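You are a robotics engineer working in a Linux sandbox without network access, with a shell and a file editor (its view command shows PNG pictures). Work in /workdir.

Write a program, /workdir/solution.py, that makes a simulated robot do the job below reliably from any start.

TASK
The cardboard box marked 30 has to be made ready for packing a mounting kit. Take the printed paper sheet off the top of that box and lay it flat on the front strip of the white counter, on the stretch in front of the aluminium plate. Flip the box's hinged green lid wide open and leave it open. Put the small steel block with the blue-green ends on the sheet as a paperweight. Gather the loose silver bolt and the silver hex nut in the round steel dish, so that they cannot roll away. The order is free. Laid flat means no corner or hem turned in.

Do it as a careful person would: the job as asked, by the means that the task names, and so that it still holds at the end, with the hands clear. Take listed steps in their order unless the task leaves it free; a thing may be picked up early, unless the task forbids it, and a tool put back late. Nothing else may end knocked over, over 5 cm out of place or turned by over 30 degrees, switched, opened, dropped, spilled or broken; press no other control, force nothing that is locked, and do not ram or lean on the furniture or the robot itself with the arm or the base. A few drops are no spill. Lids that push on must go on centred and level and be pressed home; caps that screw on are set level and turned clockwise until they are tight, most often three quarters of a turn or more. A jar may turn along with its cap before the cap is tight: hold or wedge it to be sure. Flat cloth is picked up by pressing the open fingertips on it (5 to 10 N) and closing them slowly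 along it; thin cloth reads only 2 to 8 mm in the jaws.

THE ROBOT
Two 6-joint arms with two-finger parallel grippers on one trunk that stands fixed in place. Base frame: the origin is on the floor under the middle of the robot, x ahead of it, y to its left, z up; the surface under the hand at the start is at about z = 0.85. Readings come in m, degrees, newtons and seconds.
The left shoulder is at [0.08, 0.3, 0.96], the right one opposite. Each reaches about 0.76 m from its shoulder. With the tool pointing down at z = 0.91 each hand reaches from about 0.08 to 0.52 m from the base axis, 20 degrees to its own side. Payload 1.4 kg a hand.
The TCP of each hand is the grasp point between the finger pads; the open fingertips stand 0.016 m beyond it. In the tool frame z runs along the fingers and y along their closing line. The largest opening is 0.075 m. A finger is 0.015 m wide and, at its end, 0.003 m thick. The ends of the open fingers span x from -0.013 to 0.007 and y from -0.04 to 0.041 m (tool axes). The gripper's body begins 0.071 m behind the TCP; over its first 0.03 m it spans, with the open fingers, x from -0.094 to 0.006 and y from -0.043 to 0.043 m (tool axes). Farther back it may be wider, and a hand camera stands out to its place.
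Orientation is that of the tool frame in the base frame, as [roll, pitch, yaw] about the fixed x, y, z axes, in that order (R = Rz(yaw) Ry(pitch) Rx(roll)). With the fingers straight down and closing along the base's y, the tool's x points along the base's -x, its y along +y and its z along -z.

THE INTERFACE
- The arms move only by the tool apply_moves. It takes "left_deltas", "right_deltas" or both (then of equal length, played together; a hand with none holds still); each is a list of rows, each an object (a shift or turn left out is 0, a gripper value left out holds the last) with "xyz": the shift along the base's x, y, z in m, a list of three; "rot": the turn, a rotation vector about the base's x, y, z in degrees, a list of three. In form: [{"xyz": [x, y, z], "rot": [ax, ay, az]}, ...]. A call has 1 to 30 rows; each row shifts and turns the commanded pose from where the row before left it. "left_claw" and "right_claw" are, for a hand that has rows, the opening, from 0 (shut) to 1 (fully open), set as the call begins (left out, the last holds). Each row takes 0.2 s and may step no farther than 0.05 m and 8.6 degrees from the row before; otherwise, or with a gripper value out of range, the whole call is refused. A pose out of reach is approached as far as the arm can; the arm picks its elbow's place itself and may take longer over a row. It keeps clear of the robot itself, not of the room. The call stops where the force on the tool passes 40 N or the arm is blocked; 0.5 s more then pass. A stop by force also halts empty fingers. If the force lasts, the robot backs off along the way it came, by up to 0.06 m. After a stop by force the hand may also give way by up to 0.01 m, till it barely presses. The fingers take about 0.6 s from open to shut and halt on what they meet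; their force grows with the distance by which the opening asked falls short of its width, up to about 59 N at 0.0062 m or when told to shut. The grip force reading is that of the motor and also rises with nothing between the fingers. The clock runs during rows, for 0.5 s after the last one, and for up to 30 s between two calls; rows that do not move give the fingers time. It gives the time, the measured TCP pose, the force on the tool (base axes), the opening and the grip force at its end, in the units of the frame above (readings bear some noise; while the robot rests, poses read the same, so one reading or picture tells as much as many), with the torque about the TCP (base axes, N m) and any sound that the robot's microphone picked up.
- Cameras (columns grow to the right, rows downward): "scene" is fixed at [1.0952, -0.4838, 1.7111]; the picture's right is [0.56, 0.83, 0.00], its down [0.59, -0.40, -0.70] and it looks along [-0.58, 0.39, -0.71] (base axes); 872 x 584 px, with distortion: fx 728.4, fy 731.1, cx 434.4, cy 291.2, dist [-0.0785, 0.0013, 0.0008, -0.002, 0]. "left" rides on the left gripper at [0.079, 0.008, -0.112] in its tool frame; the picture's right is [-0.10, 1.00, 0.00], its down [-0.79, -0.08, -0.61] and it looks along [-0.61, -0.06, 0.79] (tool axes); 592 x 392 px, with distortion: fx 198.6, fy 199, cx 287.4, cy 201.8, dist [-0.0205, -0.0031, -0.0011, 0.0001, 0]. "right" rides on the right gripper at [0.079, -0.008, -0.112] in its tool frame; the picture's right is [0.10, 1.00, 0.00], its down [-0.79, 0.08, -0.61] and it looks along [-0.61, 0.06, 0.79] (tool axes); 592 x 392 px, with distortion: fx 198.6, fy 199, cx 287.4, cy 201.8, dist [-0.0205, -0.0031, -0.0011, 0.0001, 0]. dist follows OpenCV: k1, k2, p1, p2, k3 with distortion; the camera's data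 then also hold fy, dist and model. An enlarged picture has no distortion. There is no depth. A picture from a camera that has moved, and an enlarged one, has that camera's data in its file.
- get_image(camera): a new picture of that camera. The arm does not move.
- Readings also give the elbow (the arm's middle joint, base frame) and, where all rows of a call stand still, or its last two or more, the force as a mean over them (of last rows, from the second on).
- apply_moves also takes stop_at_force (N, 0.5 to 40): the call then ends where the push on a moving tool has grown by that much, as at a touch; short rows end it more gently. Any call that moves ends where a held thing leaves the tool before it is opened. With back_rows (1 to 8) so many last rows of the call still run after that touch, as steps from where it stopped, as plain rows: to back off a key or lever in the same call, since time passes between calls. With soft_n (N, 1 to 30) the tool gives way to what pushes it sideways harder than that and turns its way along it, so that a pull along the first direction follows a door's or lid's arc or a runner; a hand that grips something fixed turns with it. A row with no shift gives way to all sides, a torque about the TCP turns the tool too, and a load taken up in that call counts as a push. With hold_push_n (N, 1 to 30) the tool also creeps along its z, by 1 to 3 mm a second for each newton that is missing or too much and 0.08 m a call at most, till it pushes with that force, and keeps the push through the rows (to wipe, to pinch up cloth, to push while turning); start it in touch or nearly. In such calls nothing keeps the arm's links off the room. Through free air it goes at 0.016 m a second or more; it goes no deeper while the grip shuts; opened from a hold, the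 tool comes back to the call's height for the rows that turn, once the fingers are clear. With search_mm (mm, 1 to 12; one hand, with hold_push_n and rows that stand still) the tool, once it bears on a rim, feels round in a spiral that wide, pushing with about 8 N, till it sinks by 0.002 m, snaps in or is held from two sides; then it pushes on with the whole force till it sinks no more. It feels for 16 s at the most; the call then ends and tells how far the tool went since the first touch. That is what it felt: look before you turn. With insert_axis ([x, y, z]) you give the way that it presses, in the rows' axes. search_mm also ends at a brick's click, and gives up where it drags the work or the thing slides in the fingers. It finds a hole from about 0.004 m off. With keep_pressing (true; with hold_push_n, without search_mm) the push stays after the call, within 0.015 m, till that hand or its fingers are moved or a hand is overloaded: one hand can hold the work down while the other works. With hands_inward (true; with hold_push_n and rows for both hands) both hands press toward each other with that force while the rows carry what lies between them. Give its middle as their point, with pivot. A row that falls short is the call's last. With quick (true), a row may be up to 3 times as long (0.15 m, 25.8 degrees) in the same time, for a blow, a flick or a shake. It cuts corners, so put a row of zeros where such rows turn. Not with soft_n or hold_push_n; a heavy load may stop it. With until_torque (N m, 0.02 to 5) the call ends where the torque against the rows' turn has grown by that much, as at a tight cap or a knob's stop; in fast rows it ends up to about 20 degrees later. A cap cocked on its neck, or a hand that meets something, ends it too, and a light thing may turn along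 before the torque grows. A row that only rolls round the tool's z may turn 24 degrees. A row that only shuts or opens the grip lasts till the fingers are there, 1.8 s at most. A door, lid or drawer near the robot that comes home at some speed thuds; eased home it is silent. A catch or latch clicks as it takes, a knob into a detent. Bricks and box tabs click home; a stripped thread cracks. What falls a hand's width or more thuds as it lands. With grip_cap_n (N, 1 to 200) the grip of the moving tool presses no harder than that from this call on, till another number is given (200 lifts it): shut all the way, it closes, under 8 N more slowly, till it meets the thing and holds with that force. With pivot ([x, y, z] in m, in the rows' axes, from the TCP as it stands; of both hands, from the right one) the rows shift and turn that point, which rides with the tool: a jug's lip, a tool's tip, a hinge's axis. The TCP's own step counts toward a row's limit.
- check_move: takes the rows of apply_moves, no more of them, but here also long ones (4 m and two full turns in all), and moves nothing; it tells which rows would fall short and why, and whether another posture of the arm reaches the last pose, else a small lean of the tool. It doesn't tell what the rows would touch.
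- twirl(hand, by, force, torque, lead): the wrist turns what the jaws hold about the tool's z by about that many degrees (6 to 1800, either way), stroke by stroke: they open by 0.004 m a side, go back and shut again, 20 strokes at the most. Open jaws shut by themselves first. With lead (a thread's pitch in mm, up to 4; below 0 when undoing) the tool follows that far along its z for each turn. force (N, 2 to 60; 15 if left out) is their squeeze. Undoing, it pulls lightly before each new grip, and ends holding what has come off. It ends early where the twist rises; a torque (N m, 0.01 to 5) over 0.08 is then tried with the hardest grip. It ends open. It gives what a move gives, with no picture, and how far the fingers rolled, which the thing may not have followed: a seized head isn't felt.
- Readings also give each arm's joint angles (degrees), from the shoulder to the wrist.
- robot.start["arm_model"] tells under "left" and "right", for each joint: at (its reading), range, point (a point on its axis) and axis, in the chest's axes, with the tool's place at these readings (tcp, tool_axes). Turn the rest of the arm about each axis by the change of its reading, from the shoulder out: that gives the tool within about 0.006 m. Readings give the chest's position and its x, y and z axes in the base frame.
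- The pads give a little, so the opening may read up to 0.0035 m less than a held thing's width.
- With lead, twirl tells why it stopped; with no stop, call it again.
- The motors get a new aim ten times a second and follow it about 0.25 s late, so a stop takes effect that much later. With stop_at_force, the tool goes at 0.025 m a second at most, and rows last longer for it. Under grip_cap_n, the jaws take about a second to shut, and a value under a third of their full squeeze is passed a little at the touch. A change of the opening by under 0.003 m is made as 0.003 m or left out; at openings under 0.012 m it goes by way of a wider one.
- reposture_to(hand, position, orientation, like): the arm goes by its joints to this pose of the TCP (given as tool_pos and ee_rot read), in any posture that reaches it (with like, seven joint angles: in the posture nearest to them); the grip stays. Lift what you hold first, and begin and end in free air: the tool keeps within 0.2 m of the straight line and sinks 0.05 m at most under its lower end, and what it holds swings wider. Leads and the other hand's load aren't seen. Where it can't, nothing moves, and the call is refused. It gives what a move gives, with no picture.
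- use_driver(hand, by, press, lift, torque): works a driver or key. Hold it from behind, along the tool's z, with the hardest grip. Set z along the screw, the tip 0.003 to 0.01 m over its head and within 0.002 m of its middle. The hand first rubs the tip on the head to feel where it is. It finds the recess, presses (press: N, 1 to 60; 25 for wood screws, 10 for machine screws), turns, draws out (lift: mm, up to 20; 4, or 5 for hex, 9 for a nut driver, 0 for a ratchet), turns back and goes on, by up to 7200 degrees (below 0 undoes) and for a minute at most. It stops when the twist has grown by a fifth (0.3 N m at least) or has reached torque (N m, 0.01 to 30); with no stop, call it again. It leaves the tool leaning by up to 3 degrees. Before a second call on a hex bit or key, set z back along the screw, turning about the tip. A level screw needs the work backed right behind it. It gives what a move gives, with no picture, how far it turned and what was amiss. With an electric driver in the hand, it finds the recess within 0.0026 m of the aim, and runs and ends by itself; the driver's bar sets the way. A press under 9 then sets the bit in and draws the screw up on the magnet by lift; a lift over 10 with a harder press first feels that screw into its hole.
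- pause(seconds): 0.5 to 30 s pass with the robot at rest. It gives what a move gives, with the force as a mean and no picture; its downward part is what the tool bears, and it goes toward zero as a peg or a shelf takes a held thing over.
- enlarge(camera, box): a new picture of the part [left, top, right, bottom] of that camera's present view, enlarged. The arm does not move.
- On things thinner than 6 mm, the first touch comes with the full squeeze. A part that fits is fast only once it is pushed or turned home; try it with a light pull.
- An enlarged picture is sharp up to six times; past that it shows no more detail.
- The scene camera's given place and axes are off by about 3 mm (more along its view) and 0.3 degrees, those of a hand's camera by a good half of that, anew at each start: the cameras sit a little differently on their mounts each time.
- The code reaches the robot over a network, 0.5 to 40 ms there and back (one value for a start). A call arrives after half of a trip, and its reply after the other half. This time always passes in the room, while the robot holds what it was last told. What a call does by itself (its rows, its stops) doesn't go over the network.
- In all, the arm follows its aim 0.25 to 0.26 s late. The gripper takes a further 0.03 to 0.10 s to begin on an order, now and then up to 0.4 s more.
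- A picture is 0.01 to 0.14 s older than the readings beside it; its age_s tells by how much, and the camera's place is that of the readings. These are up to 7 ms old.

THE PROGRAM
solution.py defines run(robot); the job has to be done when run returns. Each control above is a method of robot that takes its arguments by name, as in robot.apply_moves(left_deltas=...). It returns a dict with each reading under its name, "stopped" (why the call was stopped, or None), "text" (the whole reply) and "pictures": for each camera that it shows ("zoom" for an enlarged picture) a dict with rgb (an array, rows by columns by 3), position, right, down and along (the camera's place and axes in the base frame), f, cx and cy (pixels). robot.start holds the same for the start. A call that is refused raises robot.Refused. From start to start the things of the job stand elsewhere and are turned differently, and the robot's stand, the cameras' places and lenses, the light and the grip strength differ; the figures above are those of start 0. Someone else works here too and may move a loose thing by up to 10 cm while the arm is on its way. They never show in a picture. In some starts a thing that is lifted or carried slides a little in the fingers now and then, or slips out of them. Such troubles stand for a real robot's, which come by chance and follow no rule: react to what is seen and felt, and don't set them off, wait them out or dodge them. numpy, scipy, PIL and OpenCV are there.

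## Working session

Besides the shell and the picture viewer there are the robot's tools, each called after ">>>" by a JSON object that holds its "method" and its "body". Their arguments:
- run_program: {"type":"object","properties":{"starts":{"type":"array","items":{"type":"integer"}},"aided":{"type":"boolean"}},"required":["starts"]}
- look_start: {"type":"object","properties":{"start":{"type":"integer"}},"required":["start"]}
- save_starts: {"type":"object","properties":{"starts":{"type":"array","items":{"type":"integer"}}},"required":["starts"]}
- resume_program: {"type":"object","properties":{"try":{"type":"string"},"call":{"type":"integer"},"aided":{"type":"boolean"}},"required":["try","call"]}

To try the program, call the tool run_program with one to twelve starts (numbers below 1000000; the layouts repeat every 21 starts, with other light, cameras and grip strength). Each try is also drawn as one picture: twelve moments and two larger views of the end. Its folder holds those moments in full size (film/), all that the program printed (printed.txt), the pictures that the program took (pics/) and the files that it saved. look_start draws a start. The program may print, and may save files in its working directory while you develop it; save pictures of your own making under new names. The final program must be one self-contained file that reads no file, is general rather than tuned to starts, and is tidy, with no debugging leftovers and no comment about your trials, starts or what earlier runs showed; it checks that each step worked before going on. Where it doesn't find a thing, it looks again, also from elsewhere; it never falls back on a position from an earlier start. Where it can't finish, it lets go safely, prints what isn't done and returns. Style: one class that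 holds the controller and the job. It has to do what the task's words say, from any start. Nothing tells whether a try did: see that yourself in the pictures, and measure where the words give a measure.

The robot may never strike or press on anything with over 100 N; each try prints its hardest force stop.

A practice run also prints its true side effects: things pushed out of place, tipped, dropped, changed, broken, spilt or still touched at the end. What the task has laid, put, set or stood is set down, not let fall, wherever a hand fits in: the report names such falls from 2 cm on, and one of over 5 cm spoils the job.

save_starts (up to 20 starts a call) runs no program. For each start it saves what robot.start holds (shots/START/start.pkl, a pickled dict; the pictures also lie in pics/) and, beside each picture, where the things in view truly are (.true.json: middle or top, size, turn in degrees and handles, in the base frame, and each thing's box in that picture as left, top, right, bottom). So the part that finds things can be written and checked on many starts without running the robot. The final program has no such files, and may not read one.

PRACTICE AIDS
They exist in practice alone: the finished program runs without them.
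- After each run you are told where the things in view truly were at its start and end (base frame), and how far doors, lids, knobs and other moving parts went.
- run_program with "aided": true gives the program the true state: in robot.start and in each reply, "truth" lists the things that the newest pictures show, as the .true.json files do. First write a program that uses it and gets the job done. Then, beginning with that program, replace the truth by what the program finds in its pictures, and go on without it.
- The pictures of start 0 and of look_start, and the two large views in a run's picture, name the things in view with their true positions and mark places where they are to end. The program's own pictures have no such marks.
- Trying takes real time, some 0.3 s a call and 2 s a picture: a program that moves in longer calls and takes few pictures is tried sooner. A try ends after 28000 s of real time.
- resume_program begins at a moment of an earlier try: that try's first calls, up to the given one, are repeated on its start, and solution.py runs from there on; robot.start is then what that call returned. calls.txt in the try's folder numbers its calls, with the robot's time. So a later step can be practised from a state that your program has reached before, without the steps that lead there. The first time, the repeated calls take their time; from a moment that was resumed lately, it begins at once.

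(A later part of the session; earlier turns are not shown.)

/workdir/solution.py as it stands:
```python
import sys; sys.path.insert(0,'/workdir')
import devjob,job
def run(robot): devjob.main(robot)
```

```bash
cd /workdir && wc -l job.py solution.py && sed -n 1,420p job.py
```

```text
 1085 job.py
    3 solution.py
 1088 total
"""Make the box marked 30 ready for packing: bolt and nut into the dish, sheet onto the counter,
lid wide open, block onto the sheet.

Poses are 4 x 4 matrices in the base frame, in metres; angles are in degrees. A thing's own x axis
points away from the robot when it stands square to it.
"""
from contextlib import suppress
from functools import partial
from types import SimpleNamespace

import cv2
import numpy as np
from scipy import ndimage
from scipy.spatial.transform import Rotation

HANDS = ("left", "right")
SIDE = {"left": 1, "right": -1}
MOTORS = [0, 1, 3, 4, 5, 6]
TRIES = (4, 2, 0)

AHEAD, LEFT, UP = np.eye(3)
FULL = 0.075
TIP = np.array([0.0, 0.0, 0.016])
PINCH = np.array([0.0, 0.0, 0.012])

COUNTER = 0.85
DISH_FLOOR, RIM = 0.864, 0.892
BOX_TOP = 0.917
BOX_DEPTH = 0.111
SHEET_DEPTH, SHEET_WIDTH = 0.107, 0.165
OVERHANG, BITE = 0.036, 0.02
CLEAR = 0.038
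# The part of the counter's front strip that lies before the plate: least and greatest x and y, from the box's first place.
STRETCH = np.array([[-0.365, -0.215], [-0.115, 0.1]])
AJAR, WIDE_OPEN = 25, 153
AWKWARD = 70


# ---------------------------------------------------------------------------------------- geometry

def turn(axis, degrees):
    """Rotation matrices about an axis."""
    cross, angles = np.cross(np.eye(3), axis), np.radians(degrees)[..., None, None]
    return np.eye(3) + np.sin(angles) * cross + (1 - np.cos(angles)) * (cross @ cross)


def attitude(yaw, pitch, roll=0.0, lean=0.0):
    """Tool axes: fingers pitched from straight down toward the bearing yaw, leant sideways, and rolled."""
    return turn(UP, yaw) @ turn(AHEAD, lean) @ turn(-LEFT, pitch) @ np.diag([-1, 1, -1]) @ turn(UP, roll)


def frame(place=(0, 0, 0), axes=np.eye(3), anchor=(0, 0, 0)):
    """Poses with these axes whose own point anchor lies at place."""
    origin = place - axes @ anchor
    pose = np.zeros(origin.shape[:-1] + (4, 4))
    pose[..., :3, :3], pose[..., :3, 3], pose[..., 3, 3] = axes, origin, 1
    return pose


def moved(pose, shift=(0, 0, 0), spin=np.eye(3)):
    """Poses shifted along the base's axes and turned on the spot."""
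    return frame(pose[..., :3, 3] + shift, spin @ pose[..., :3, :3])


def outside(pose, points):
    """Points of a pose's own frame, in the base frame."""
    return np.asarray(points) @ pose[:3, :3].T + pose[:3, 3]


def spread(poses, points):
    """The same points of many poses' own frames, in the base frame."""
    return points @ np.swapaxes(poses[..., :3, :3], -1, -2) + poses[..., None, :3, 3]


def inside(pose, points):
    """Points of the base frame, in a pose's own frame."""
    return (np.asarray(points) - pose[:3, 3]) @ pose[:3, :3]


def heading(pose):
    return np.degrees(np.arctan2(pose[1, 0], pose[0, 0]))


def wrap(angles, period):
    """Angles brought as near to zero as whole periods allow."""
    return (angles + period / 2) % period - period / 2


def apart(pose, other):
    """The level distance between two poses."""
    return np.linalg.norm(pose[:2, 3] - other[:2, 3])


def lattice(*ranges):
    """All combinations of the given values, one to a row."""
    return np.stack(np.meshgrid(*ranges, indexing="ij"), -1).reshape(-1, len(ranges)).astype(float)


def fingers(opening):
    """Points on the two fingers, in the tool frame."""
    across, through, back = lattice(np.linspace(0, 1, 4), [0, 1], [0, 0.1, 0.25, 0.5, 0.75, 1]).T
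    finger = np.column_stack([0.005 - across * (0.011 + 0.083 * back ** 1.2),
                              opening / 2 + through * (0.003 + 0.02 * back), TIP[2] - 0.081 * back])
    return finger, finger * [1, -1, 1]


def standing(places, axes, opening):
    """Tool poses that pinch at these places, with the lowest fingertip as high as they are."""
    lowest = ((np.vstack(fingers(opening)) - PINCH) @ axes[..., 2, :, None]).min(-2)
    return frame(places - lowest * UP, axes, PINCH)


CIRCLE = turn(UP, np.arange(0, 360, 15))[:, :, 0]
PALM = lattice(np.linspace(-0.094, 0.006, 5), np.linspace(-0.043, 0.043, 4), [-0.071, -0.1])
HAND_CAMERA = np.vstack([lattice([0.096], [-0.03, 0.03], [-0.099]), lattice([0.06, 0.11], [-0.03, 0.03], [-0.12])])
WRIST = np.vstack([0.042 * CIRCLE[::3] + [-0.044, 0, z] for z in (-0.14, -0.19)])


# ---------------------------------------------------------------------------- what things look like

def artwork(width, height, bars, discs=()):
    """Log brightness of a printed face, a pixel to the millimetre, from bars and discs of some darkness."""
    ink = np.zeros((4 * height, 4 * width), np.float32)
    for left, top, right, bottom, darkness in bars:
        ink[round(4 * top):round(4 * bottom), round(4 * left):round(4 * right)] = darkness
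    for column, row, radius, darkness in discs:
        cv2.circle(ink, (round(4 * column), round(4 * row)), round(4 * radius), darkness, -1)
    return np.log(1 - cv2.resize(ink, (width, height), interpolation=cv2.INTER_AREA))


SHEET_PRINT = artwork(165, 107, [
    (8.5, 8, 35.5, 13.5, .36), (38.5, 8, 52.5, 13.5, .36), (55.5, 8, 80.5, 13.5, .36), (83, 8, 106.5, 13.5, .36),
    (121.5, 9, 156.5, 13, .2), (8.5, 19.75, 157, 20.5, .7), (8.5, 91.5, 121, 95, .15),
    (13.25, 38.25, 77, 49.25, .7), (23.25, 49, 67.25, 67.75, .7), (13.75, 38.75, 76.5, 48.75, .08),
    (23.75, 48, 66.75, 67.25, .08), (34.25, 49.75, 56.25, 67.75, .7), (34.75, 50.25, 55.75, 68, 0),
    (37, 52.5, 53.5, 76, .65), (12, 75.75, 78, 76.5, .7), (11, 76.5, 77, 80, .1),
    (110, 28.5, 140, 32.5, .3), (110, 34, 143.5, 38, .3), (110, 46.5, 147, 50.5, .3),
    (110, 52.5, 144.5, 56.5, .3), (110, 65, 149, 69, .3), (110, 71, 155, 75, .3)],
    [(102.5, 33.2, 4.5, .55), (102.5, 51.5, 4.5, .55), (102.5, 69.7, 4.5, .55)])
FRONT_PRINT = artwork(168, 61, [
    (0, 0, 45.5, 61, .6), (45.5, 0, 47.5, 61, .2), (13.5, 9, 33.5, 16, .45), (9, 27, 37.5, 44.5, .15),
    (9, 30.5, 18, 41, .45), (22, 27, 24, 44.5, .6), (28, 30.5, 34, 41, .6), (56, 12.5, 93, 20.5, .27),
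    (97, 12.5, 132, 20.5, .27), (55.5, 26.5, 132.5, 31, .12), (56, 45.5, 104.5, 51.5, .15),
    (121, 38, 161.5, 56.5, -.08), (123.5, 39, 157.5, 52, .25), (125, 52, 156, 55, .15)])
LID_PRINT = artwork(180, 123, [(6, 6, 174, 117, .6), (45, 68, 135, 78, .35), (49, 88.5, 131, 93.5, .45)],
                    [(90, 38.5, 17, .15), (90, 38.5, 15.75, .6), (85.5, 38.5, 5, .25), (94.5, 38.5, 5, .25)])
BOX_FRONT = frame([-BOX_DEPTH / 2, 0, -0.0305], turn(LEFT, -90))

# The height of a part's middle; its convex pieces, bare and blue-green; the yaws in which it looks different;
# the score at which a find is sure; the width at which it is gripped, and the opening of the fingers round it.
PARTS = {
    "nut": SimpleNamespace(
        middle=0.004, bare=[np.vstack([0.0086 * CIRCLE + z * UP for z in (-0.004, 0.004)])], teal=[],
        yaws=[0], sure=0.56, width=0.017, opening=0.045),
    "bolt": SimpleNamespace(
        middle=0.007, bare=[lattice([-0.029, 0.022], [-0.004, 0.004], [-0.004, 0.003]),
                            lattice([0.022, 0.029], [-0.0075, 0.0075], [-0.005, 0.008])], teal=[],
        yaws=range(0, 360, 5), sure=0.54, width=0.010, opening=0.04),
    "block": SimpleNamespace(
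        middle=0.010, bare=[lattice([-0.0165, 0.0165], [-0.0235, 0.0235], [-0.002, 0.009])],
        teal=[lattice([0.0165 * end, 0.0235 * end], [-0.016, 0.016], [-0.009, 0.007]) for end in (-1, 1)],
        yaws=range(0, 180, 4), sure=0.46, width=0.047, opening=FULL),
}
# Half the length, half the width and the height of what the hands have to keep clear of.
BULK = {"nut": (0.009, 0.009, 0.008), "bolt": (0.029, 0.008, 0.017), "block": (0.025, 0.024, 0.019),
        "box": (BOX_DEPTH / 2, 0.084, BOX_TOP - COUNTER)}
SHEET_CORNERS = lattice([-SHEET_DEPTH / 2, SHEET_DEPTH / 2], [-SHEET_WIDTH / 2, SHEET_WIDTH / 2], [0])
OUTLINES = {"box": lattice([-BOX_DEPTH / 2, BOX_DEPTH / 2], [-0.084, 0.084], [COUNTER - BOX_TOP, 0.002]),
            "dish": np.vstack([0.074 * CIRCLE, 0.066 * CIRCLE + (COUNTER - RIM) * UP])}


# ------------------------------------------------------------------------------------------- vision

def ranked(finds):
    """Pairs of a score and a pose, best first."""
    return sorted(finds, key=lambda each: -each[0])


def lens(picture):
    """The 3 x 4 projection of a picture."""
    inner = [[picture["f"], 0, picture["cx"]], [0, picture["f"], picture["cy"]], [0, 0, 1]]
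    axes = np.array([picture["right"], picture["down"], picture["along"]])
    return inner @ np.column_stack([axes, -axes @ picture["position"]])


def project(projection, points):
    spots = np.asarray(points) @ projection[:, :3].T + projection[:, 3]
    return spots[..., :2] / np.maximum(spots[..., 2:], 1e-3)


def develop(rgb, projection, hidden):
    """A view: brightness, sharp edges and tint of a picture, each blank where it is hidden."""
    rgb = rgb.astype(np.float32) + 10
    grey = np.log(rgb.mean(2))
    bright = grey >= np.percentile(grey, 70)
    relief = np.exp((grey - np.median(grey[bright])) / 2)
    relief = cv2.GaussianBlur(relief, (0, 0), 0.8) - cv2.GaussianBlur(relief, (0, 0), 4)
    steps = [250 * cv2.Sobel(relief, -1, *order) for order in ((1, 0), (0, 1))]
    floor = max(13, 4 * np.median(np.hypot(*steps)[bright]))
    edges = np.float32(cv2.Canny(*np.int16(steps), floor, 2 * floor, L2gradient=True) > 0)
    edges = np.minimum(1, 2.5 * cv2.GaussianBlur(edges, (0, 0), 0.7))
    tint = np.log(cv2.GaussianBlur(rgb, (0, 0), 1) / np.median(rgb[bright], 0))
    grey[hidden] = edges[hidden] = tint[hidden] = np.nan
    return SimpleNamespace(grey=grey, edges=edges, tint=tint, projection=projection,
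                           eye=-np.linalg.solve(projection[:, :3], projection[:, 3]))


def rectify(image, view, pose, shape, grain):
    """The x-y plane of a pose as a picture with x up and y to the left; NaN where it is not seen."""
    rows, columns = shape
    grid = grain * np.array([[0, -1, (rows - 1) / 2], [-1, 0, (columns - 1) / 2], [0, 0, 0], [0, 0, 1 / grain]])
    return cv2.warpPerspective(image, view.projection @ pose @ grid, (columns, rows),
                               flags=cv2.INTER_LINEAR | cv2.WARP_INVERSE_MAP, borderValue=[np.nan] * 3)


def peak(scores, pose, grain):
    """The highest score in a rectified map round a pose, and the pose at which it lies."""
    offset = (np.array(scores.shape) - 1) / 2 - np.unravel_index(scores.argmax(), scores.shape)
    return scores.max(), pose @ frame([*(grain * offset), 0])


def slopes(image, blur, cap=0.25):
    """Smoothed gradients, capped so that no single strong edge rules."""
    steps = np.dstack([cv2.Sobel(image, -1, *order, ksize=1) for order in ((1, 0), (0, 1))])
    steps = cv2.GaussianBlur(np.nan_to_num(steps, copy=False), (0, 0), blur)
    return steps / np.sqrt(np.square(steps).sum(2, keepdims=True) + np.float32(cap / blur) ** 2)


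def fit(view, faces, doubt, rounds, seed=0):
    """How well faces(parameters), pairs of a print and its pose, can be made to match a view, and by what parameters."""
    random, doubt = np.random.default_rng(seed), np.array(doubt, float)
    mean, scatter = 0 * doubt, np.diag(doubt ** 2)

    def likeness(parameters):
        seen = [slopes(rectify(view.grey, view, pose, art.shape, 0.001), blur) for art, pose in faces(parameters)]
        return np.mean([np.vdot(a, b) / np.sqrt(np.vdot(a, a) * np.vdot(b, b) + 1e-6) for a, b in zip(seen, models)])

    for blur in np.geomspace(5, 1.2, rounds):
        models = [slopes(art, blur) for art, _ in faces(mean)]
        tries = random.multivariate_normal(mean, scatter, 20 * len(doubt))
        scores = [likeness(each) - 0.002 * np.sum((each / doubt) ** 2) for each in tries]
        best = tries[np.argsort(scores)[-len(tries) // 6:]]
        scatter = 0.3 * scatter + 0.7 * (best - mean).T @ (best - mean) / len(best)
        mean = best.mean(0)
    return likeness(mean), mean


def spot_print(view, art, centre, radius):
    """Score and pose of a print that lies level near a centre."""
    model = slopes(cv2.resize(art, None, fx=0.5, fy=0.5, interpolation=cv2.INTER_AREA), 1.5)
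    shape, found = np.add(model.shape[:2], 2 * int(radius / 0.002)), []
    for level in frame(centre, turn(UP, np.arange(0, 360, 6))):
        seen = slopes(rectify(view.grey, view, level, shape, 0.002), 1.5) + np.float32(0.03)
        found.append(peak(cv2.matchTemplate(seen, model, cv2.TM_CCORR_NORMED), level, 0.002))
    rough = ranked(found)[0][1]

    def placed(change):
        return moved(rough, [*change[:2], 0], turn(UP, change[2]))

    score, change = fit(view, lambda change: [(art, placed(change))], [0.002, 0.002, 2], 8)
    return score, placed(change)


def spot_rim(view, centre, radius, scales):
    """Score and pose of the dish's round rim near a centre; its size in the picture tells how far away it is."""
    level, span = frame([*centre[:2], RIM]), 2 * int(radius / 0.0015) + 121
    steps = slopes(rectify(view.grey, view, level, (span, span), 0.0015), 0.7, 0.06) @ [1, 1j]
    seen = np.float32(np.dstack([(steps ** 2).real, (steps ** 2).imag]))
    offsets, found = np.add.outer(1j * np.arange(-60, 61), np.arange(-60, 61)), []
    for scale in scales:
        ring = np.exp(2j * np.angle(offsets) - (np.abs(offsets) - 49 * scale) ** 2 / 2)
        model = np.float32(np.dstack([ring.real, ring.imag]) / np.abs(ring).sum())
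        score, pose = peak(cv2.matchTemplate(seen, model, cv2.TM_CCORR), level, 0.0015)
        found.append((score, frame(view.eye + (pose[:3, 3] - view.eye) / scale)))
    return ranked(found)[0]


def spot_part(view, kind, centre, radius, scales):
    """Scores and poses, best first, of what has a part's shape and colours and lies on plain ground near a centre."""
    part, grain = PARTS[kind], 0.001 if radius < 0.1 else 0.0015
    level = frame(centre + part.middle * UP)
    size = 2 * int((1.5 * BULK[kind][0] + 0.014) / grain) + 1
    span = 2 * int(radius / grain) + size
    edges = np.nan_to_num(rectify(view.edges, view, level, (2 * span, 2 * span), grain / 2)) > 0.4
    edges = cv2.morphologyEx(np.uint8(edges), cv2.MORPH_CLOSE, np.ones((round(0.007 / grain) | 1,) * 2))
    gaps = ndimage.label(1 - edges)[0]
    solid = edges | (np.bincount(gaps.ravel())[gaps] * (grain / 2) ** 2 < 4 * BULK[kind][0] * BULK[kind][1])
    tint = np.nan_to_num(rectify(view.tint, view, level, (span, span), grain))
    seen = np.dstack([cv2.resize(np.float32(solid), (span, span), interpolation=cv2.INTER_AREA),
                      np.clip((tint[..., 1:].min(2) - tint[..., 0] - 0.25) / 0.2, 0, 1)])

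    eye, tried, maps = view.eye - level[:3, 3], lattice(part.yaws, scales), []
    for yaw, scale in tried:
        pieces = [(scale * piece @ turn(UP, yaw).T - eye, 1 + (index >= len(part.bare)))
                  for index, piece in enumerate(part.bare + part.teal)]
        drawn = np.zeros((size, size), np.uint8)
        for rays, colour in sorted(pieces, key=lambda each: -np.linalg.norm(each[0].mean(0)[:2])):
            pixels = size // 2 - (eye - rays * eye[2] / rays[:, 2:])[:, 1::-1] / grain
            cv2.fillConvexPoly(drawn, cv2.convexHull(np.int32(8 * pixels + 0.5)), colour, shift=3)
        away = grain * cv2.distanceTransform(np.uint8(drawn == 0), cv2.DIST_L2, 3)
        whole, bare, teal, border = (area / max(area.sum(), 1) for area in (
            drawn > 0, drawn == 1, drawn == 2, (away > grain) & (away < 0.008)))
        outline = 0.4 * whole - 0.35 * border if part.teal else whole - 1.5 * border
        model = np.dstack([outline, 0.7 * teal - 0.1 * bare - 2 * border])
        maps.append(cv2.matchTemplate(seen, np.float32(model), cv2.TM_CCORR))
    scores, choices = np.max(maps, 0), np.argmax(maps, 0)
    peaks = np.argwhere((scores == ndimage.maximum_filter(scores, size // 2)) & (scores > 0.2))
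    return ranked((scores[row, column], frame(centre + grain * np.array([len(scores) // 2 - row, len(scores) // 2 - column, 0]),
                                              turn(UP, tried[choices[row, column], 0]))) for row, column in peaks)


def hinged(box, angle):
    """The lid's pose at an angle: origin on the hinge, free edge along -x, outer side along z."""
    return box @ frame([BOX_DEPTH / 2, 0, 0], turn(LEFT, angle))


def lid_angle(view, box):
    """How far the lid stands open, by where its green outside, its brown inside and its white flap show."""
    red, green, blue = np.moveaxis(view.tint, 2, 0)
    looks = (green - red > 0.2) & (green - blue > -0.03), red - blue > 0.1, (green > -0.4) & (np.abs(red - blue) < 0.1)
    votes = [np.where(np.isnan(red), 0, 2 * each - 1) for each in looks]

    def support(angle):
        lid, drawn = hinged(box, angle), np.zeros(red.shape, np.uint8)
        eye, flap = inside(lid, view.eye), min(0.02, BOX_DEPTH * np.radians(angle))
        for corners, colour in ((lattice([-BOX_DEPTH, 0], [-0.08, 0.08], [0]), 1 if eye[2] > 0 else 2),
                                (lattice([-BOX_DEPTH], [-0.08, 0.08], [-flap, 0]), 3 if eye[0] < -BOX_DEPTH else 2)):
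            cv2.fillConvexPoly(drawn, cv2.convexHull(np.int32(project(view.projection, outside(lid, corners)))), colour)
        return sum(each[drawn == colour].sum() for colour, each in enumerate(votes, 1))

    return max(range(0, 166, 3), key=support)


# ------------------------------------------------------------------------------------------ the job

class Job:
    """The controller and the job. A step that goes wrong raises RuntimeError and is begun afresh."""

    def __init__(self, robot):
        self.robot = robot
        self.now = dict(robot.start)
        self.error = {hand: np.eye(4) for hand in HANDS}
        self.aim = {hand: self.pose(hand) for hand in HANDS}
        self.opening = dict.fromkeys(HANDS, FULL)
        self.mount = {hand: lens(robot.start["pictures"][hand]) @ self.pose(hand) for hand in HANDS}
        self.busy = set(HANDS)
        self.held = {}
        self.things = {}
        self.blanks = {kind: [] for kind in PARTS}
        self.lost = set()
        self.lid = self.catches = self.acts = 0
        self.random = np.random.default_rng(0)
        self.bench = None

    # --- arms

    def reading(self, hand):
        axes = Rotation.from_euler("xyz", self.now[hand + "_ee_rot"], degrees=True).as_matrix()
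        return frame(np.array(self.now[hand + "_tool_pos"]), axes)

    def pose(self, hand):
        """Where the tool is: its reading, corrected by what has been seen and felt."""
        return moved(self.reading(hand), self.error[hand][:3, 3], self.error[hand][:3, :3])

    def correct(self, hand, shift, spin=np.eye(3)):
        self.error[hand] = moved(self.error[hand], shift, spin)
        self.aim[hand] = moved(self.aim[hand], shift, spin)

    def forward(self, hand, joints):
        """Tool poses and Jacobians for rows of joint angles."""
        model, chest = self.robot.start["arm_model"][hand], np.array(self.now["chest position"])
        spin, shift, points, axes = np.tile(np.eye(3), (len(joints), 1, 1)), 0, [], []
        for angles, motor in zip(joints.T, MOTORS):
            point, axis = model["point"][motor] + chest, np.array(model["axis"][motor])
            points.append(spin @ point + shift)
            axes.append(spin @ axis)
            spin = spin @ turn(axis, angles - model["at"][motor])
            shift = points[-1] - spin @ point
        place, points, axes = spin @ (model["tcp"] + chest) + shift, np.stack(points, 1), np.stack(axes, 1)
        jacobian = np.concatenate([np.cross(axes, place[:, None] - points), 0.2 * axes], 2).transpose(0, 2, 1)
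        return frame(place, spin @ Rotation.from_matrix(np.transpose(model["tool_axes"])).as_matrix()), jacobian

    def inverse(self, hand, poses):
        """Joint angles for rows of tool poses, and which of them are within easy reach."""
        limits = np.array(self.robot.start["arm_model"][hand]["range"])[MOTORS].T
        low, high = limits + [[5, 5, 30, 5, 10, 5], [-5, -5, -15, -5, -10, -5]]
        joints = np.tile([0.0, 30.0, 90.0, 20.0, 90.0, 0.0], (len(poses), 1))
        for _ in range(20):
            reached, jacobian = self.forward(hand, joints)
            twist = Rotation.from_matrix(poses[:, :3, :3] @ reached[:, :3, :3].transpose(0, 2, 1)).as_rotvec()
            error = np.hstack([(poses - reached)[:, :3, 3], 0.2 * twist])
            flipped = jacobian.transpose(0, 2, 1)
            step = np.degrees(flipped @ np.linalg.solve(jacobian @ flipped + 1e-4 * np.eye(6), error[..., None]))[..., 0]
            joints = np.clip(joints + step / np.maximum(1, np.abs(step).max(1, keepdims=True) / 25), low, high)
        return joints, np.linalg.norm(error, axis=1) < 1e-3

    def follow(self, hand, poses, step=0.02, opening=None):
        """Lead the commanded pose through poses, at most step to a row."""
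        rows, last = [], self.aim[hand]
        for pose in poses:
            shift = (pose - last)[:3, 3]
            twist = Rotation.from_matrix(pose[:3, :3] @ last[:3, :3].T).as_rotvec(degrees=True)
            count = int(np.ceil(max(np.linalg.norm(shift) / step, np.linalg.norm(twist) / min(8, 400 * step), 1e-6)))
            rows += [{"xyz": (shift / count).tolist(), "rot": (twist @ self.error[hand][:3, :3] / count).tolist()}] * count
            last = pose
        self.opening[hand] = self.opening[hand] if opening is None else opening
        self.busy.add(hand)
        for first in range(0, len(rows), 30):
            reply = self.robot.apply_moves(**{hand + "_deltas": rows[first:first + 30],
                                              hand + "_claw": self.opening[hand] / FULL})
            self.now.update(reply)
            if reply["stopped"] or "out of reach" in reply["text"]:
                self.aim[hand] = self.pose(hand)
                raise RuntimeError(f"the {hand} hand was stopped ({reply['stopped'] or 'out of reach'})")
        self.aim[hand] = last

    def nudge(self, hand, shift, step=0.01):
        self.follow(hand, [moved(self.aim[hand], shift)], step)

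    def grip(self, hand, opening):
```

```bash
cd /workdir && sed -n 420,800p job.py
```

```text
    def grip(self, hand, opening):
        """Set the fingers and return the width at which they come to rest."""
        self.follow(hand, [self.aim[hand]] * 4, opening=opening)
        return self.now[hand + "_opening"]

    def track(self, hand, poses, step=0.01):
        """Go through poses one at a time, and make up for the sag and friction of the joints as they show."""
        lead = np.zeros(3)
        for pose in poses:
            self.follow(hand, [moved(pose, lead)], step)
            lead = np.clip(lead + 0.8 * (pose - self.pose(hand))[:3, 3], -0.018, 0.018)

    def touch(self, hand, depth, slant=0 * UP):
        """Lower the hand, with some slant, until it sinks no more; by depth at the most."""
        heights = [self.pose(hand)[2, 3]]
        while len(heights) < 4 or heights[-3] - heights[-1] > 0.0018:
            if heights[0] - heights[-1] > depth:
                raise RuntimeError(f"the {hand} hand felt nothing under it")
            self.nudge(hand, 0.004 * (slant - UP))
            heights.append(self.pose(hand)[2, 3])

    # --- keeping clear of things

    def relief(self, points, skip):
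        """The height of what stands on the counter at these points, with sloping skirts for safety."""
        shapes = []
        for kind, pose in self.things.items():
            x, y, _ = np.moveaxis(np.abs(inside(pose, points)), -1, 0)
            if kind == "dish":
                shapes.append((np.abs(np.hypot(x, y) - 0.067) - 0.008, RIM - COUNTER))
            elif kind in BULK and kind not in skip:
                top = BOX_TOP if kind == "box" else pose[2, 3] + BULK[kind][2]
                shapes.append((np.maximum(x - BULK[kind][0], y - BULK[kind][1]), top - COUNTER))
        if self.bench is not None and "box" not in skip:
            # The plate and the laptops begin abreast of the box's front; the tool rack stands to its right.
            x, y, _ = np.moveaxis(inside(self.bench, points), -1, 0)
            shapes += [(-0.06 - x, 0.015), (np.maximum(-0.02 - x, y + 0.125), 0.25)]
        return np.max([0 * points[..., 0]] + [height * np.clip(1 - away / 0.012, 0, 1) for away, height in shapes], 0)

    def room(self, poses, opening, skip=(), load=0.0):
        """How far the hand clears everything but the counter under its fingers and its load, of that radius."""
        body = np.vstack([PALM, HAND_CAMERA, WRIST, *fingers(opening)])
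        points = np.concatenate([spread(poses, body), (poses @ [*TIP, 1])[..., None, :3] + load * CIRCLE], -2)
        ground = self.relief(points, skip)
        bare = (ground == 0) & (np.arange(ground.shape[-1]) >= len(PALM) + len(HAND_CAMERA) + len(WRIST))
        return np.where(bare, 1, points[..., 2] - COUNTER - ground).min(-1)

    def rate(self, hand, ways, opening, skip=(), load=0.0):
        """A cost for each of some options; ways holds a row of poses for every stage that they pass."""
        ways = np.array(ways)
        joints, reachable = self.inverse(hand, ways.reshape(-1, 4, 4))
        reachable = reachable.reshape(ways.shape[:2]).all(0)
        stretch = np.maximum(0, 50 - joints[:, 2].reshape(ways.shape[:2]).min(0))
        costs = np.where(reachable, 0.6 * stretch, np.inf)
        room = self.room(ways[:, reachable], opening, skip, load).min(0)
        costs[reachable] += np.where(room < -0.02, np.inf, 2000 * np.maximum(0, 0.018 - room))
        return costs

    def travel(self, hand, goal, opening=None):
        """Go to a pose by the joints, rising over whatever is in the way as far as the arm reaches."""
        start, end = self.inverse(hand, np.array([self.aim[hand], goal]))[0]
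        shares = np.linspace(0, 1, int(np.abs(end - start).max() / 3) + 2)[:, None]
        path = self.forward(hand, start + shares * (end - start))[0]
        held = [self.held[hand]] if hand in self.held else []
        load = BULK[held[0]][0] if held else 0
        lifts = np.clip(CLEAR - self.room(path, self.opening[hand], held, load), 0, 0.1)
        path = moved(path, np.outer(ndimage.maximum_filter1d(lifts, 5), UP))
        self.follow(hand, [*self.forward(hand, self.inverse(hand, path)[0])[0], goal], 0.04, opening)

    def withdraw(self):
        """Take the hands straight back from the gear, then out of the way and out of the picture."""
        for hand in sorted(self.busy):
            depth = 0 if self.bench is None else max(0, inside(self.bench, self.aim[hand][:3, 3])[0] + 0.1)
            for shift in (0.03 * UP, 0.03 * UP - depth * AHEAD):
                with suppress(RuntimeError):
                    self.nudge(hand, shift, 0.025)
            self.travel(hand, frame([0.27, 0.36 * SIDE[hand], 1.03], attitude(16 * SIDE[hand], 25)))
            self.error[hand] = np.eye(4)
            self.aim[hand] = self.pose(hand)
            self.busy.remove(hand)

    def let_go(self):
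        """Set whatever is still held down on the counter, and open the fingers."""
        for hand, kind in list(self.held.items()):
            if kind in PARTS and self.now[hand + "_opening"] > 0.003:
                with suppress(RuntimeError):
                    self.carry(hand, self.free_places(kind, np.maximum(self.aim[hand][:2, 3], [0.4, -1])), 0.03)
                with suppress(RuntimeError):
                    self.touch(hand, 0.2)
            self.lost.add(self.held.pop(hand))
            self.grip(hand, min(FULL, self.now[hand + "_opening"] + 0.015))

    # --- looking

    def look(self, camera, point, radius, screens=()):
        """A view of what lies within radius of a point; blank behind the camera's own hand and these convex screens."""
        wide = self.robot.start["pictures"][camera]
        size = np.array(wide["rgb"].shape[1::-1])
        projection = self.mount[camera] @ np.linalg.inv(self.pose(camera)) if camera in HANDS else lens(wide)
        share = np.clip(2 * radius * wide["f"] / max(projection[2] @ [*point, 1], 0.01) / size[1], 1 / 6, 1)
        corner = np.clip(project(projection, point) - share * size / 2, 0, (1 - share) * size)
        box = [int(value) for value in (*corner, *(corner + share * size))]
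        picture = self.robot.enlarge(camera=camera, box=box)["pictures"]["zoom"]
        projection, hidden = lens(picture), np.zeros(picture["rgb"].shape[:2], np.uint8)
        if camera in HANDS:
            projection = projection @ self.reading(camera) @ np.linalg.inv(self.pose(camera))
            screens = [*screens, *(outside(self.pose(camera), piece) for piece in (*fingers(self.now[camera + "_opening"]), PALM))]
        for screen in screens:
            padded = (screen[:, None] + 0.003 * lattice(*[(-1, 1)] * 3)).reshape(-1, 3)
            if (padded @ projection[2, :3] + projection[2, 3]).min() > 0.005:
                cv2.fillConvexPoly(hidden, cv2.convexHull(np.int32(project(projection, padded))), 1)
        return develop(picture["rgb"], projection, hidden > 0)

    def glimpse(self, camera, kind, centre, radius):
        """Scores and poses, best first, of what looks like a thing within radius of a centre."""
        centre = np.array([*centre[:2], {"dish": RIM, "sheet": COUNTER, "box": BOX_TOP}.get(kind, centre[2])])
        if kind in PARTS:
            screened = [other for other in OUTLINES if other in self.things and (centre[2] < DISH_FLOOR or other != "dish")]
            screens = [outside(self.things[other], OUTLINES[other]) for other in screened if camera == "scene"]
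            view = self.look(camera, centre + 0.007 * UP, radius + 0.025, screens)
            return spot_part(view, kind, centre, radius, [0.86, 0.93, 1, 1.08, 1.16] if camera in HANDS else [1])
        view = self.look(camera, centre, radius + 0.08)
        if kind == "dish":
            return [spot_rim(view, centre, radius, np.arange(0.84, 1.17, 0.02) if camera in HANDS else [1])]
        if kind == "box":
            return ranked(spot_print(view, art, centre, radius) for art in (SHEET_PRINT, LID_PRINT))
        return ranked(spot_print(view, SHEET_PRINT, [*centre[:2], z + 0.001], radius) for z in (COUNTER, BOX_TOP))

    def sight(self, camera, kind, centre, radius, least=0.45):
        """Look closely for a thing; note where it is and tell whether it was seen."""
        for score, pose in self.glimpse(camera, kind, centre, radius)[:1]:
            if score > least:
                self.things[kind] = pose
                return True
        return False

    def lookouts(self, kind):
        """Cameras, places and radii to search with; a hand is taken to its lookout before it is named."""
        middle = np.array([*(self.bench[:2, 3] if self.bench is not None else (0.65, 0)), COUNTER])
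        middle -= {"box": 0, "sheet": 0.13}.get(kind, 0.17) * AHEAD
        for lanes in ((0.08, -0.2, 0.36), (-0.48, 0.64)) if kind in PARTS else ([0], [-0.28], [0.28], [-0.56], [0.56]):
            yield "scene", [middle + y * LEFT for y in lanes], 0.19
        centres = [middle + y * LEFT for y in (-0.1, -0.3, -0.5, 0.1, 0.3, 0.5)]
        if kind in self.lost and kind in PARTS and "dish" in self.things:
            centres.insert(0, np.array([*self.things["dish"][:2, 3], DISH_FLOOR]))
        for centre in centres:
            hand = "left" if centre[1] > 0 else "right"
            if self.busy - {hand}:
                self.withdraw()
            self.travel(hand, frame(np.array([min(centre[0], 0.5), centre[1], 0.98]), attitude(self.bearing(hand, centre), 30)))
            yield hand, [centre], 0.05 if centre[2] > COUNTER else 0.13

    def credible(self, kind, finds):
        """Finds, best first, with less trust in those on other parts, among the gear or where a hand found nothing."""
        def doubt(pose):
            if kind not in PARTS:
                return 0
            taken = any(np.all(np.abs(inside(self.things[other], pose[:3, 3])) < np.add(BULK[other], 0.005))
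                        for other in PARTS if other != kind and other in self.things)
            depth = inside(self.bench, pose[:3, 3])[0]
            return 0.3 * taken + 0.15 * (not -0.34 < depth < -0.075) + 0.1 * sum(apart(pose, spot) < 0.02 for spot in self.blanks[kind])

        return ranked((score - doubt(pose), pose) for score, pose in finds)

    def find(self, kind):
        """Look for a thing where it was last seen, then all along the counter, then from above it."""
        radius, sure = (0.03, PARTS[kind].sure) if kind in PARTS else (0.11, 0.52)
        if kind in self.things and self.sight("scene", kind, self.things[kind][:3, 3], radius, sure):
            return self.things[kind]
        self.things.pop(kind, None)
        finds = [(0, None)]
        for camera, centres, radius in self.lookouts(kind):
            rough = self.credible(kind, [each for centre in centres for each in self.glimpse(camera, kind, centre, radius)])
            close = [each for score, pose in rough[:3] if score > max(0.2, rough[0][0] - 0.2)
                     for each in self.glimpse(camera, kind, pose[:3, 3], 0.015)[:1]]
            finds = ranked(finds + self.credible(kind, close))
            if finds[0][0] > sure:
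                break
        self.withdraw()
        if finds[0][0] < sure - 0.07:
            raise RuntimeError(f"the {kind} is nowhere to be seen")
        self.things[kind] = finds[0][1]
        return self.things[kind]

    def align(self, hand, kinds=("box",)):
        """Match a hand's view to the prints of the box and what lies on it: correct their place, and the hand's height and tilt."""
        pose, front = self.pose(hand), self.things["box"] @ BOX_FRONT
        view = self.look(hand, outside(self.things["box"], [-0.05, 0.015 * SIDE[hand], -0.02]), 0.11)
        prints = [(FRONT_PRINT, front) if kind == "box" else (SHEET_PRINT, self.things[kind]) for kind in kinds]

        def changes(parameters):
            x, y, yaw, z, roll, pitch = parameters
            return moved(front, [x, y, 0], turn(UP, yaw)) @ np.linalg.inv(front), z * UP, turn(AHEAD, roll) @ turn(LEFT, pitch)

        def faces(parameters):
            slide, *error = changes(parameters)
            warp = pose @ np.linalg.inv(moved(pose, *error)) @ slide
            return [(art, warp @ face) for art, face in prints]

        for seed in range(4):
            score, parameters = fit(view, faces, [0.012, 0.012, 3, 0.008, 2, 2], 24, seed)
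            if score > 0.45 - 0.03 * seed:
                break
        else:
            raise RuntimeError("the box is not where it was")
        slide, *error = changes(parameters)
        self.correct(hand, *error)
        self.things.update({kind: slide @ self.things[kind] for kind in kinds})

    # --- picking and placing

    def bearing(self, hand, places):
        """The direction in which places lie from a shoulder."""
        offset = places - np.add(self.robot.start["arm_model"][hand]["point"][0], self.now["chest position"])
        return np.degrees(np.arctan2(offset[..., 1], offset[..., 0]))

    def plan_drops(self, hand, kind, grasps, goals, tilts=(0,)):
        """For each grasp, the cost and pose of the best way to set the part down; goals: x, y, z, cost."""
        index, goal, twist, tilt = lattice(range(len(grasps)), range(len(goals)), (0, -25, 25), tilts).astype(int).T
        places = goals[goal, :3]
        swing = (turn(UP, self.bearing(hand, places) + twist) @ turn(-LEFT, tilt)
                 @ turn(UP, -self.bearing(hand, grasps[index, :3, 3])))
        drops = standing(places, swing @ grasps[index, :3, :3], PARTS[kind].width)
        costs = self.rate(hand, [drops, moved(drops, 0.07 * UP)], PARTS[kind].width + 0.012, [kind], BULK[kind][0])
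        costs = (costs + goals[goal, 3] + 0.1 * np.abs(twist) + 4 * tilt).reshape(len(grasps), -1)
        return costs.min(1), drops.reshape(len(grasps), -1, 4, 4)[range(len(grasps)), costs.argmin(1)]

    def plan_grasp(self, kind, goals):
        """The cost, the hand and the pose with which a part is best picked up and taken to one of the goals."""
        thing, opening = self.things[kind], PARTS[kind].opening
        yaws = {"nut": range(0, 360, 15), "bolt": np.add.outer((0, 180), range(-24, 25, 12)).ravel(),
                "block": range(0, 360, 90)}[kind]
        yaw, pitch, lean = lattice(yaws, range(0, 45, 5), range(-30, 31, 10) if kind == "bolt" else [0]).T
        grasps = standing(thing[:3, 3], attitude(heading(thing) + yaw, pitch, 0, lean), opening)
        askew = np.abs(wrap(yaw, 180)) * {"nut": 0, "bolt": 0.7, "block": 0.2}[kind]
        plans = []
        for hand in HANDS:
            costs = self.rate(hand, [grasps, moved(grasps, 0.07 * UP), moved(grasps, 0.015 * AHEAD)], opening, [kind])
            costs += (1.3 if kind == "nut" else 1) * pitch + 1.2 * np.abs(lean) + askew + 20 * (kind in self.lost) * self.random.random(len(costs))
            costs += 0.05 * np.abs(wrap(heading(thing) + yaw - self.bearing(hand, thing[:3, 3]), 360))
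            options = [index for index in np.argsort(costs)[:40] if costs[index] < np.inf]
            if options:
                costs = costs[options] + self.plan_drops(hand, kind, grasps[options], goals)[0]
                plans.append((costs.min(), hand, grasps[options[costs.argmin()]]))
        return min(plans, default=(np.inf, None, None), key=lambda plan: plan[0])

    def straddle(self, hand, kind, grasp):
        """Bring the open fingers down round a part, steering by the hand's camera."""
        part, planned = PARTS[kind], self.things[kind]

        def aim_again():
            """The grasp as it has last been seen, and what the hand misses it by, along and across the fingers."""
            twist = (kind != "nut") * wrap(heading(self.things[kind]) - heading(planned), 90 if kind == "block" else 180)
            if abs(twist) > 20 or apart(planned, self.things[kind]) > 0.05:
                raise RuntimeError(f"the {kind} has been moved")
            axes = turn(UP, twist) @ grasp[:3, :3]
            # A leaning hand takes the part nearer to its lower finger, so that the upper one comes down behind it.
            goal = standing(self.things[kind][:3, 3] + axes[2, 1] * axes[:, 1] * [0.009, 0.009, 0], axes, part.opening)
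            return goal, np.abs((goal - self.pose(hand))[:3, 3] @ turn(UP, heading(goal)))[:2]

        self.travel(hand, moved(grasp, 0.07 * UP), part.opening)
        goal, lead, clear = grasp, 0, (0.02 + BULK[kind][2]) * UP
        for _ in range(3):
            self.follow(hand, [moved(goal, clear)], 0.012)
            if not self.sight(hand, kind, self.things[kind][:3, 3], 0.04):
                self.blanks[kind].append(self.things.pop(kind))
                raise RuntimeError(f"the {kind} is not where it was")
            goal, miss = aim_again()
            if np.all(miss < [0.018, 0.012]):
                break
        for _ in range(5):
            self.follow(hand, [moved(goal, lead + clear), moved(goal, lead + 0.008 * UP)], 0.012)
            self.touch(hand, 0.045)
            self.correct(hand, (goal - self.pose(hand))[2, 3] * UP)
            known = self.things[kind]
            finds = [(score - 3 * apart(pose, known) - 0.005 * abs(wrap(heading(pose) - heading(known), 180)), pose)
                     for score, pose in self.glimpse(hand, kind, known[:3, 3], 0.03)]
            self.things[kind] = ranked([(0.53, known), *finds])[0][1]
            goal, miss = aim_again()
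            if np.all(miss < [0.004 if kind == "nut" else 0.009, 0.006]):
                return
            lead = (self.aim[hand] - self.pose(hand))[:3, 3] * [1, 1, 0]
            self.follow(hand, [moved(self.pose(hand), clear + 0.008 * UP)], 0.012)
        raise RuntimeError(f"the fingers do not come down round the {kind}")

    def pick(self, kind, goals):
        """Pick a part up so that it can be taken to one of the goals; return the hand that holds it."""
        cost, hand, grasp = self.plan_grasp(kind, goals)
        if cost > AWKWARD:
            handy = self.free_places(kind, [0.4, np.clip(goals[0, 1], -0.08, 0.08)])
            if self.plan_grasp(kind, handy)[0] < cost - 30:
                self.relocate(kind, handy)
                self.find(kind)
                cost, hand, grasp = self.plan_grasp(kind, goals)
        if cost == np.inf:
            raise RuntimeError(f"no hand can take the {kind} to its place")
        part = PARTS[kind]
        self.straddle(hand, kind, grasp)
        sink = (part.opening - part.width) / 2 * abs(grasp[2, 1]) + 0.003 * (kind != "block")
        self.follow(hand, [moved(self.aim[hand], -sink * UP)] * 4, opening=part.width + 0.01)
        if kind == "block":
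            self.track(hand, moved(self.pose(hand), np.outer([0.005, 0.005, 0.006], UP)))
        self.held[hand] = kind
        self.grip(hand, 0)
        self.nudge(hand, 0.04 * UP)
        self.check_hold(hand)
        return hand

    def check_hold(self, hand):
        kind = self.held[hand]
        if self.now[hand + "_opening"] < (0.5 * PARTS[kind].width if kind in PARTS else 0.0004):
            raise RuntimeError(f"the {kind} is not between the fingers")

    def carry(self, hand, goals, height):
        """Take the held part to height above the best of the goals; return the pose in which it is to be set down."""
        costs, drops = self.plan_drops(hand, self.held[hand], self.aim[hand][None], goals, (0, 5, 10, 15))
        if costs[0] == np.inf:
            raise RuntimeError(f"the place for the {self.held[hand]} is out of reach")
        self.travel(hand, moved(drops[0], height * UP))
        self.check_hold(hand)
        return drops[0]

    def set_down(self, hand, drop):
        """Lower the held part until it rests and, if that is at the right height, let it go; tell whether it was."""
        height = (self.pose(hand) - drop)[2, 3]
        self.track(hand, moved(drop, np.outer(np.linspace(max(height - 0.008, 0.02), 0.015, 3), UP)), 0.012)
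        self.touch(hand, 0.05)
        self.check_hold(hand)
        if (self.pose(hand) - drop)[2, 3] > 0.018:
            self.nudge(hand, 0.03 * UP)
            return False
        kind, pose = self.held.pop(hand), self.pose(hand)
        ground = outside(drop, np.vstack(fingers(PARTS[kind].width)))[:, 2].min()
        self.things[kind] = frame([*outside(pose, PINCH)[:2], ground], turn(UP, heading(pose)))
        self.grip(hand, self.now[hand + "_opening"] + 0.012)
        self.nudge(hand, 0.05 * UP)
        return True

    def relocate(self, kind, goals):
        """Move a part to the best of some goals on the counter."""
        hand = self.pick(kind, goals)
        if not self.set_down(hand, self.carry(hand, goals, 0.03)):
            raise RuntimeError(f"something is in the {kind}'s way")
        self.withdraw()

    def free_places(self, kind, *wishes):
        """Goals on the front strip that leave room for the hand, the cheaper the nearer they are to a wished place."""
        offsets = lattice(np.arange(-0.06, 0.061, 0.03), np.arange(-0.09, 0.091, 0.03))
        places = np.vstack([np.column_stack([wish + offsets, np.full(len(offsets), COUNTER)]) for wish in wishes])
        crowded = self.relief(places[:, None] + np.vstack([radius * CIRCLE for radius in (0.025, 0.05, 0.07)]), [kind])
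        near_edge = inside(self.bench, places)[:, 0] < STRETCH[0, 0] + 0.06
        costs = np.tile(200 * np.linalg.norm(offsets, axis=1), len(wishes)) + 5000 * crowded.max(1) + 200 * near_edge
        return np.column_stack([places, costs])[np.argsort(costs)[:8]]

    # --- bolt and nut

    def stowed(self, kind):
        """Whether a part has been felt or seen to rest on the dish's floor."""
        self.find("dish")
        if kind not in self.things or self.things[kind][2, 3] < DISH_FLOOR - 0.005:
            self.find(kind)
        return self.things[kind][2, 3] > DISH_FLOOR - 0.005

    def stow(self, kind):
        def goals():
            offsets = np.vstack([[0, 0, 0], 0.016 * CIRCLE[::3], *[0.027 * CIRCLE[::3]] * (kind == "nut")])
            places = [*self.things["dish"][:2, 3], DISH_FLOOR] + offsets
            return np.column_stack([places, 600 * np.linalg.norm(offsets, axis=1)])

        hand = self.pick(kind, goals())
        for _ in range(5):
            drop = self.carry(hand, goals(), RIM - DISH_FLOOR + CLEAR)
            before = self.things["dish"]
            if kind == "bolt":
                # To one side, which leaves the nut room near the middle.
                sides = moved(drop, np.outer([-0.012, 0.012], turn(UP, heading(drop))[:, 1]))
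                drop = min(sides, key=partial(apart, before))
            if not self.sight(hand, "dish", before[:3, 3], 0.13, 0.37):
                self.withdraw()
                self.find("dish")
                continue
```

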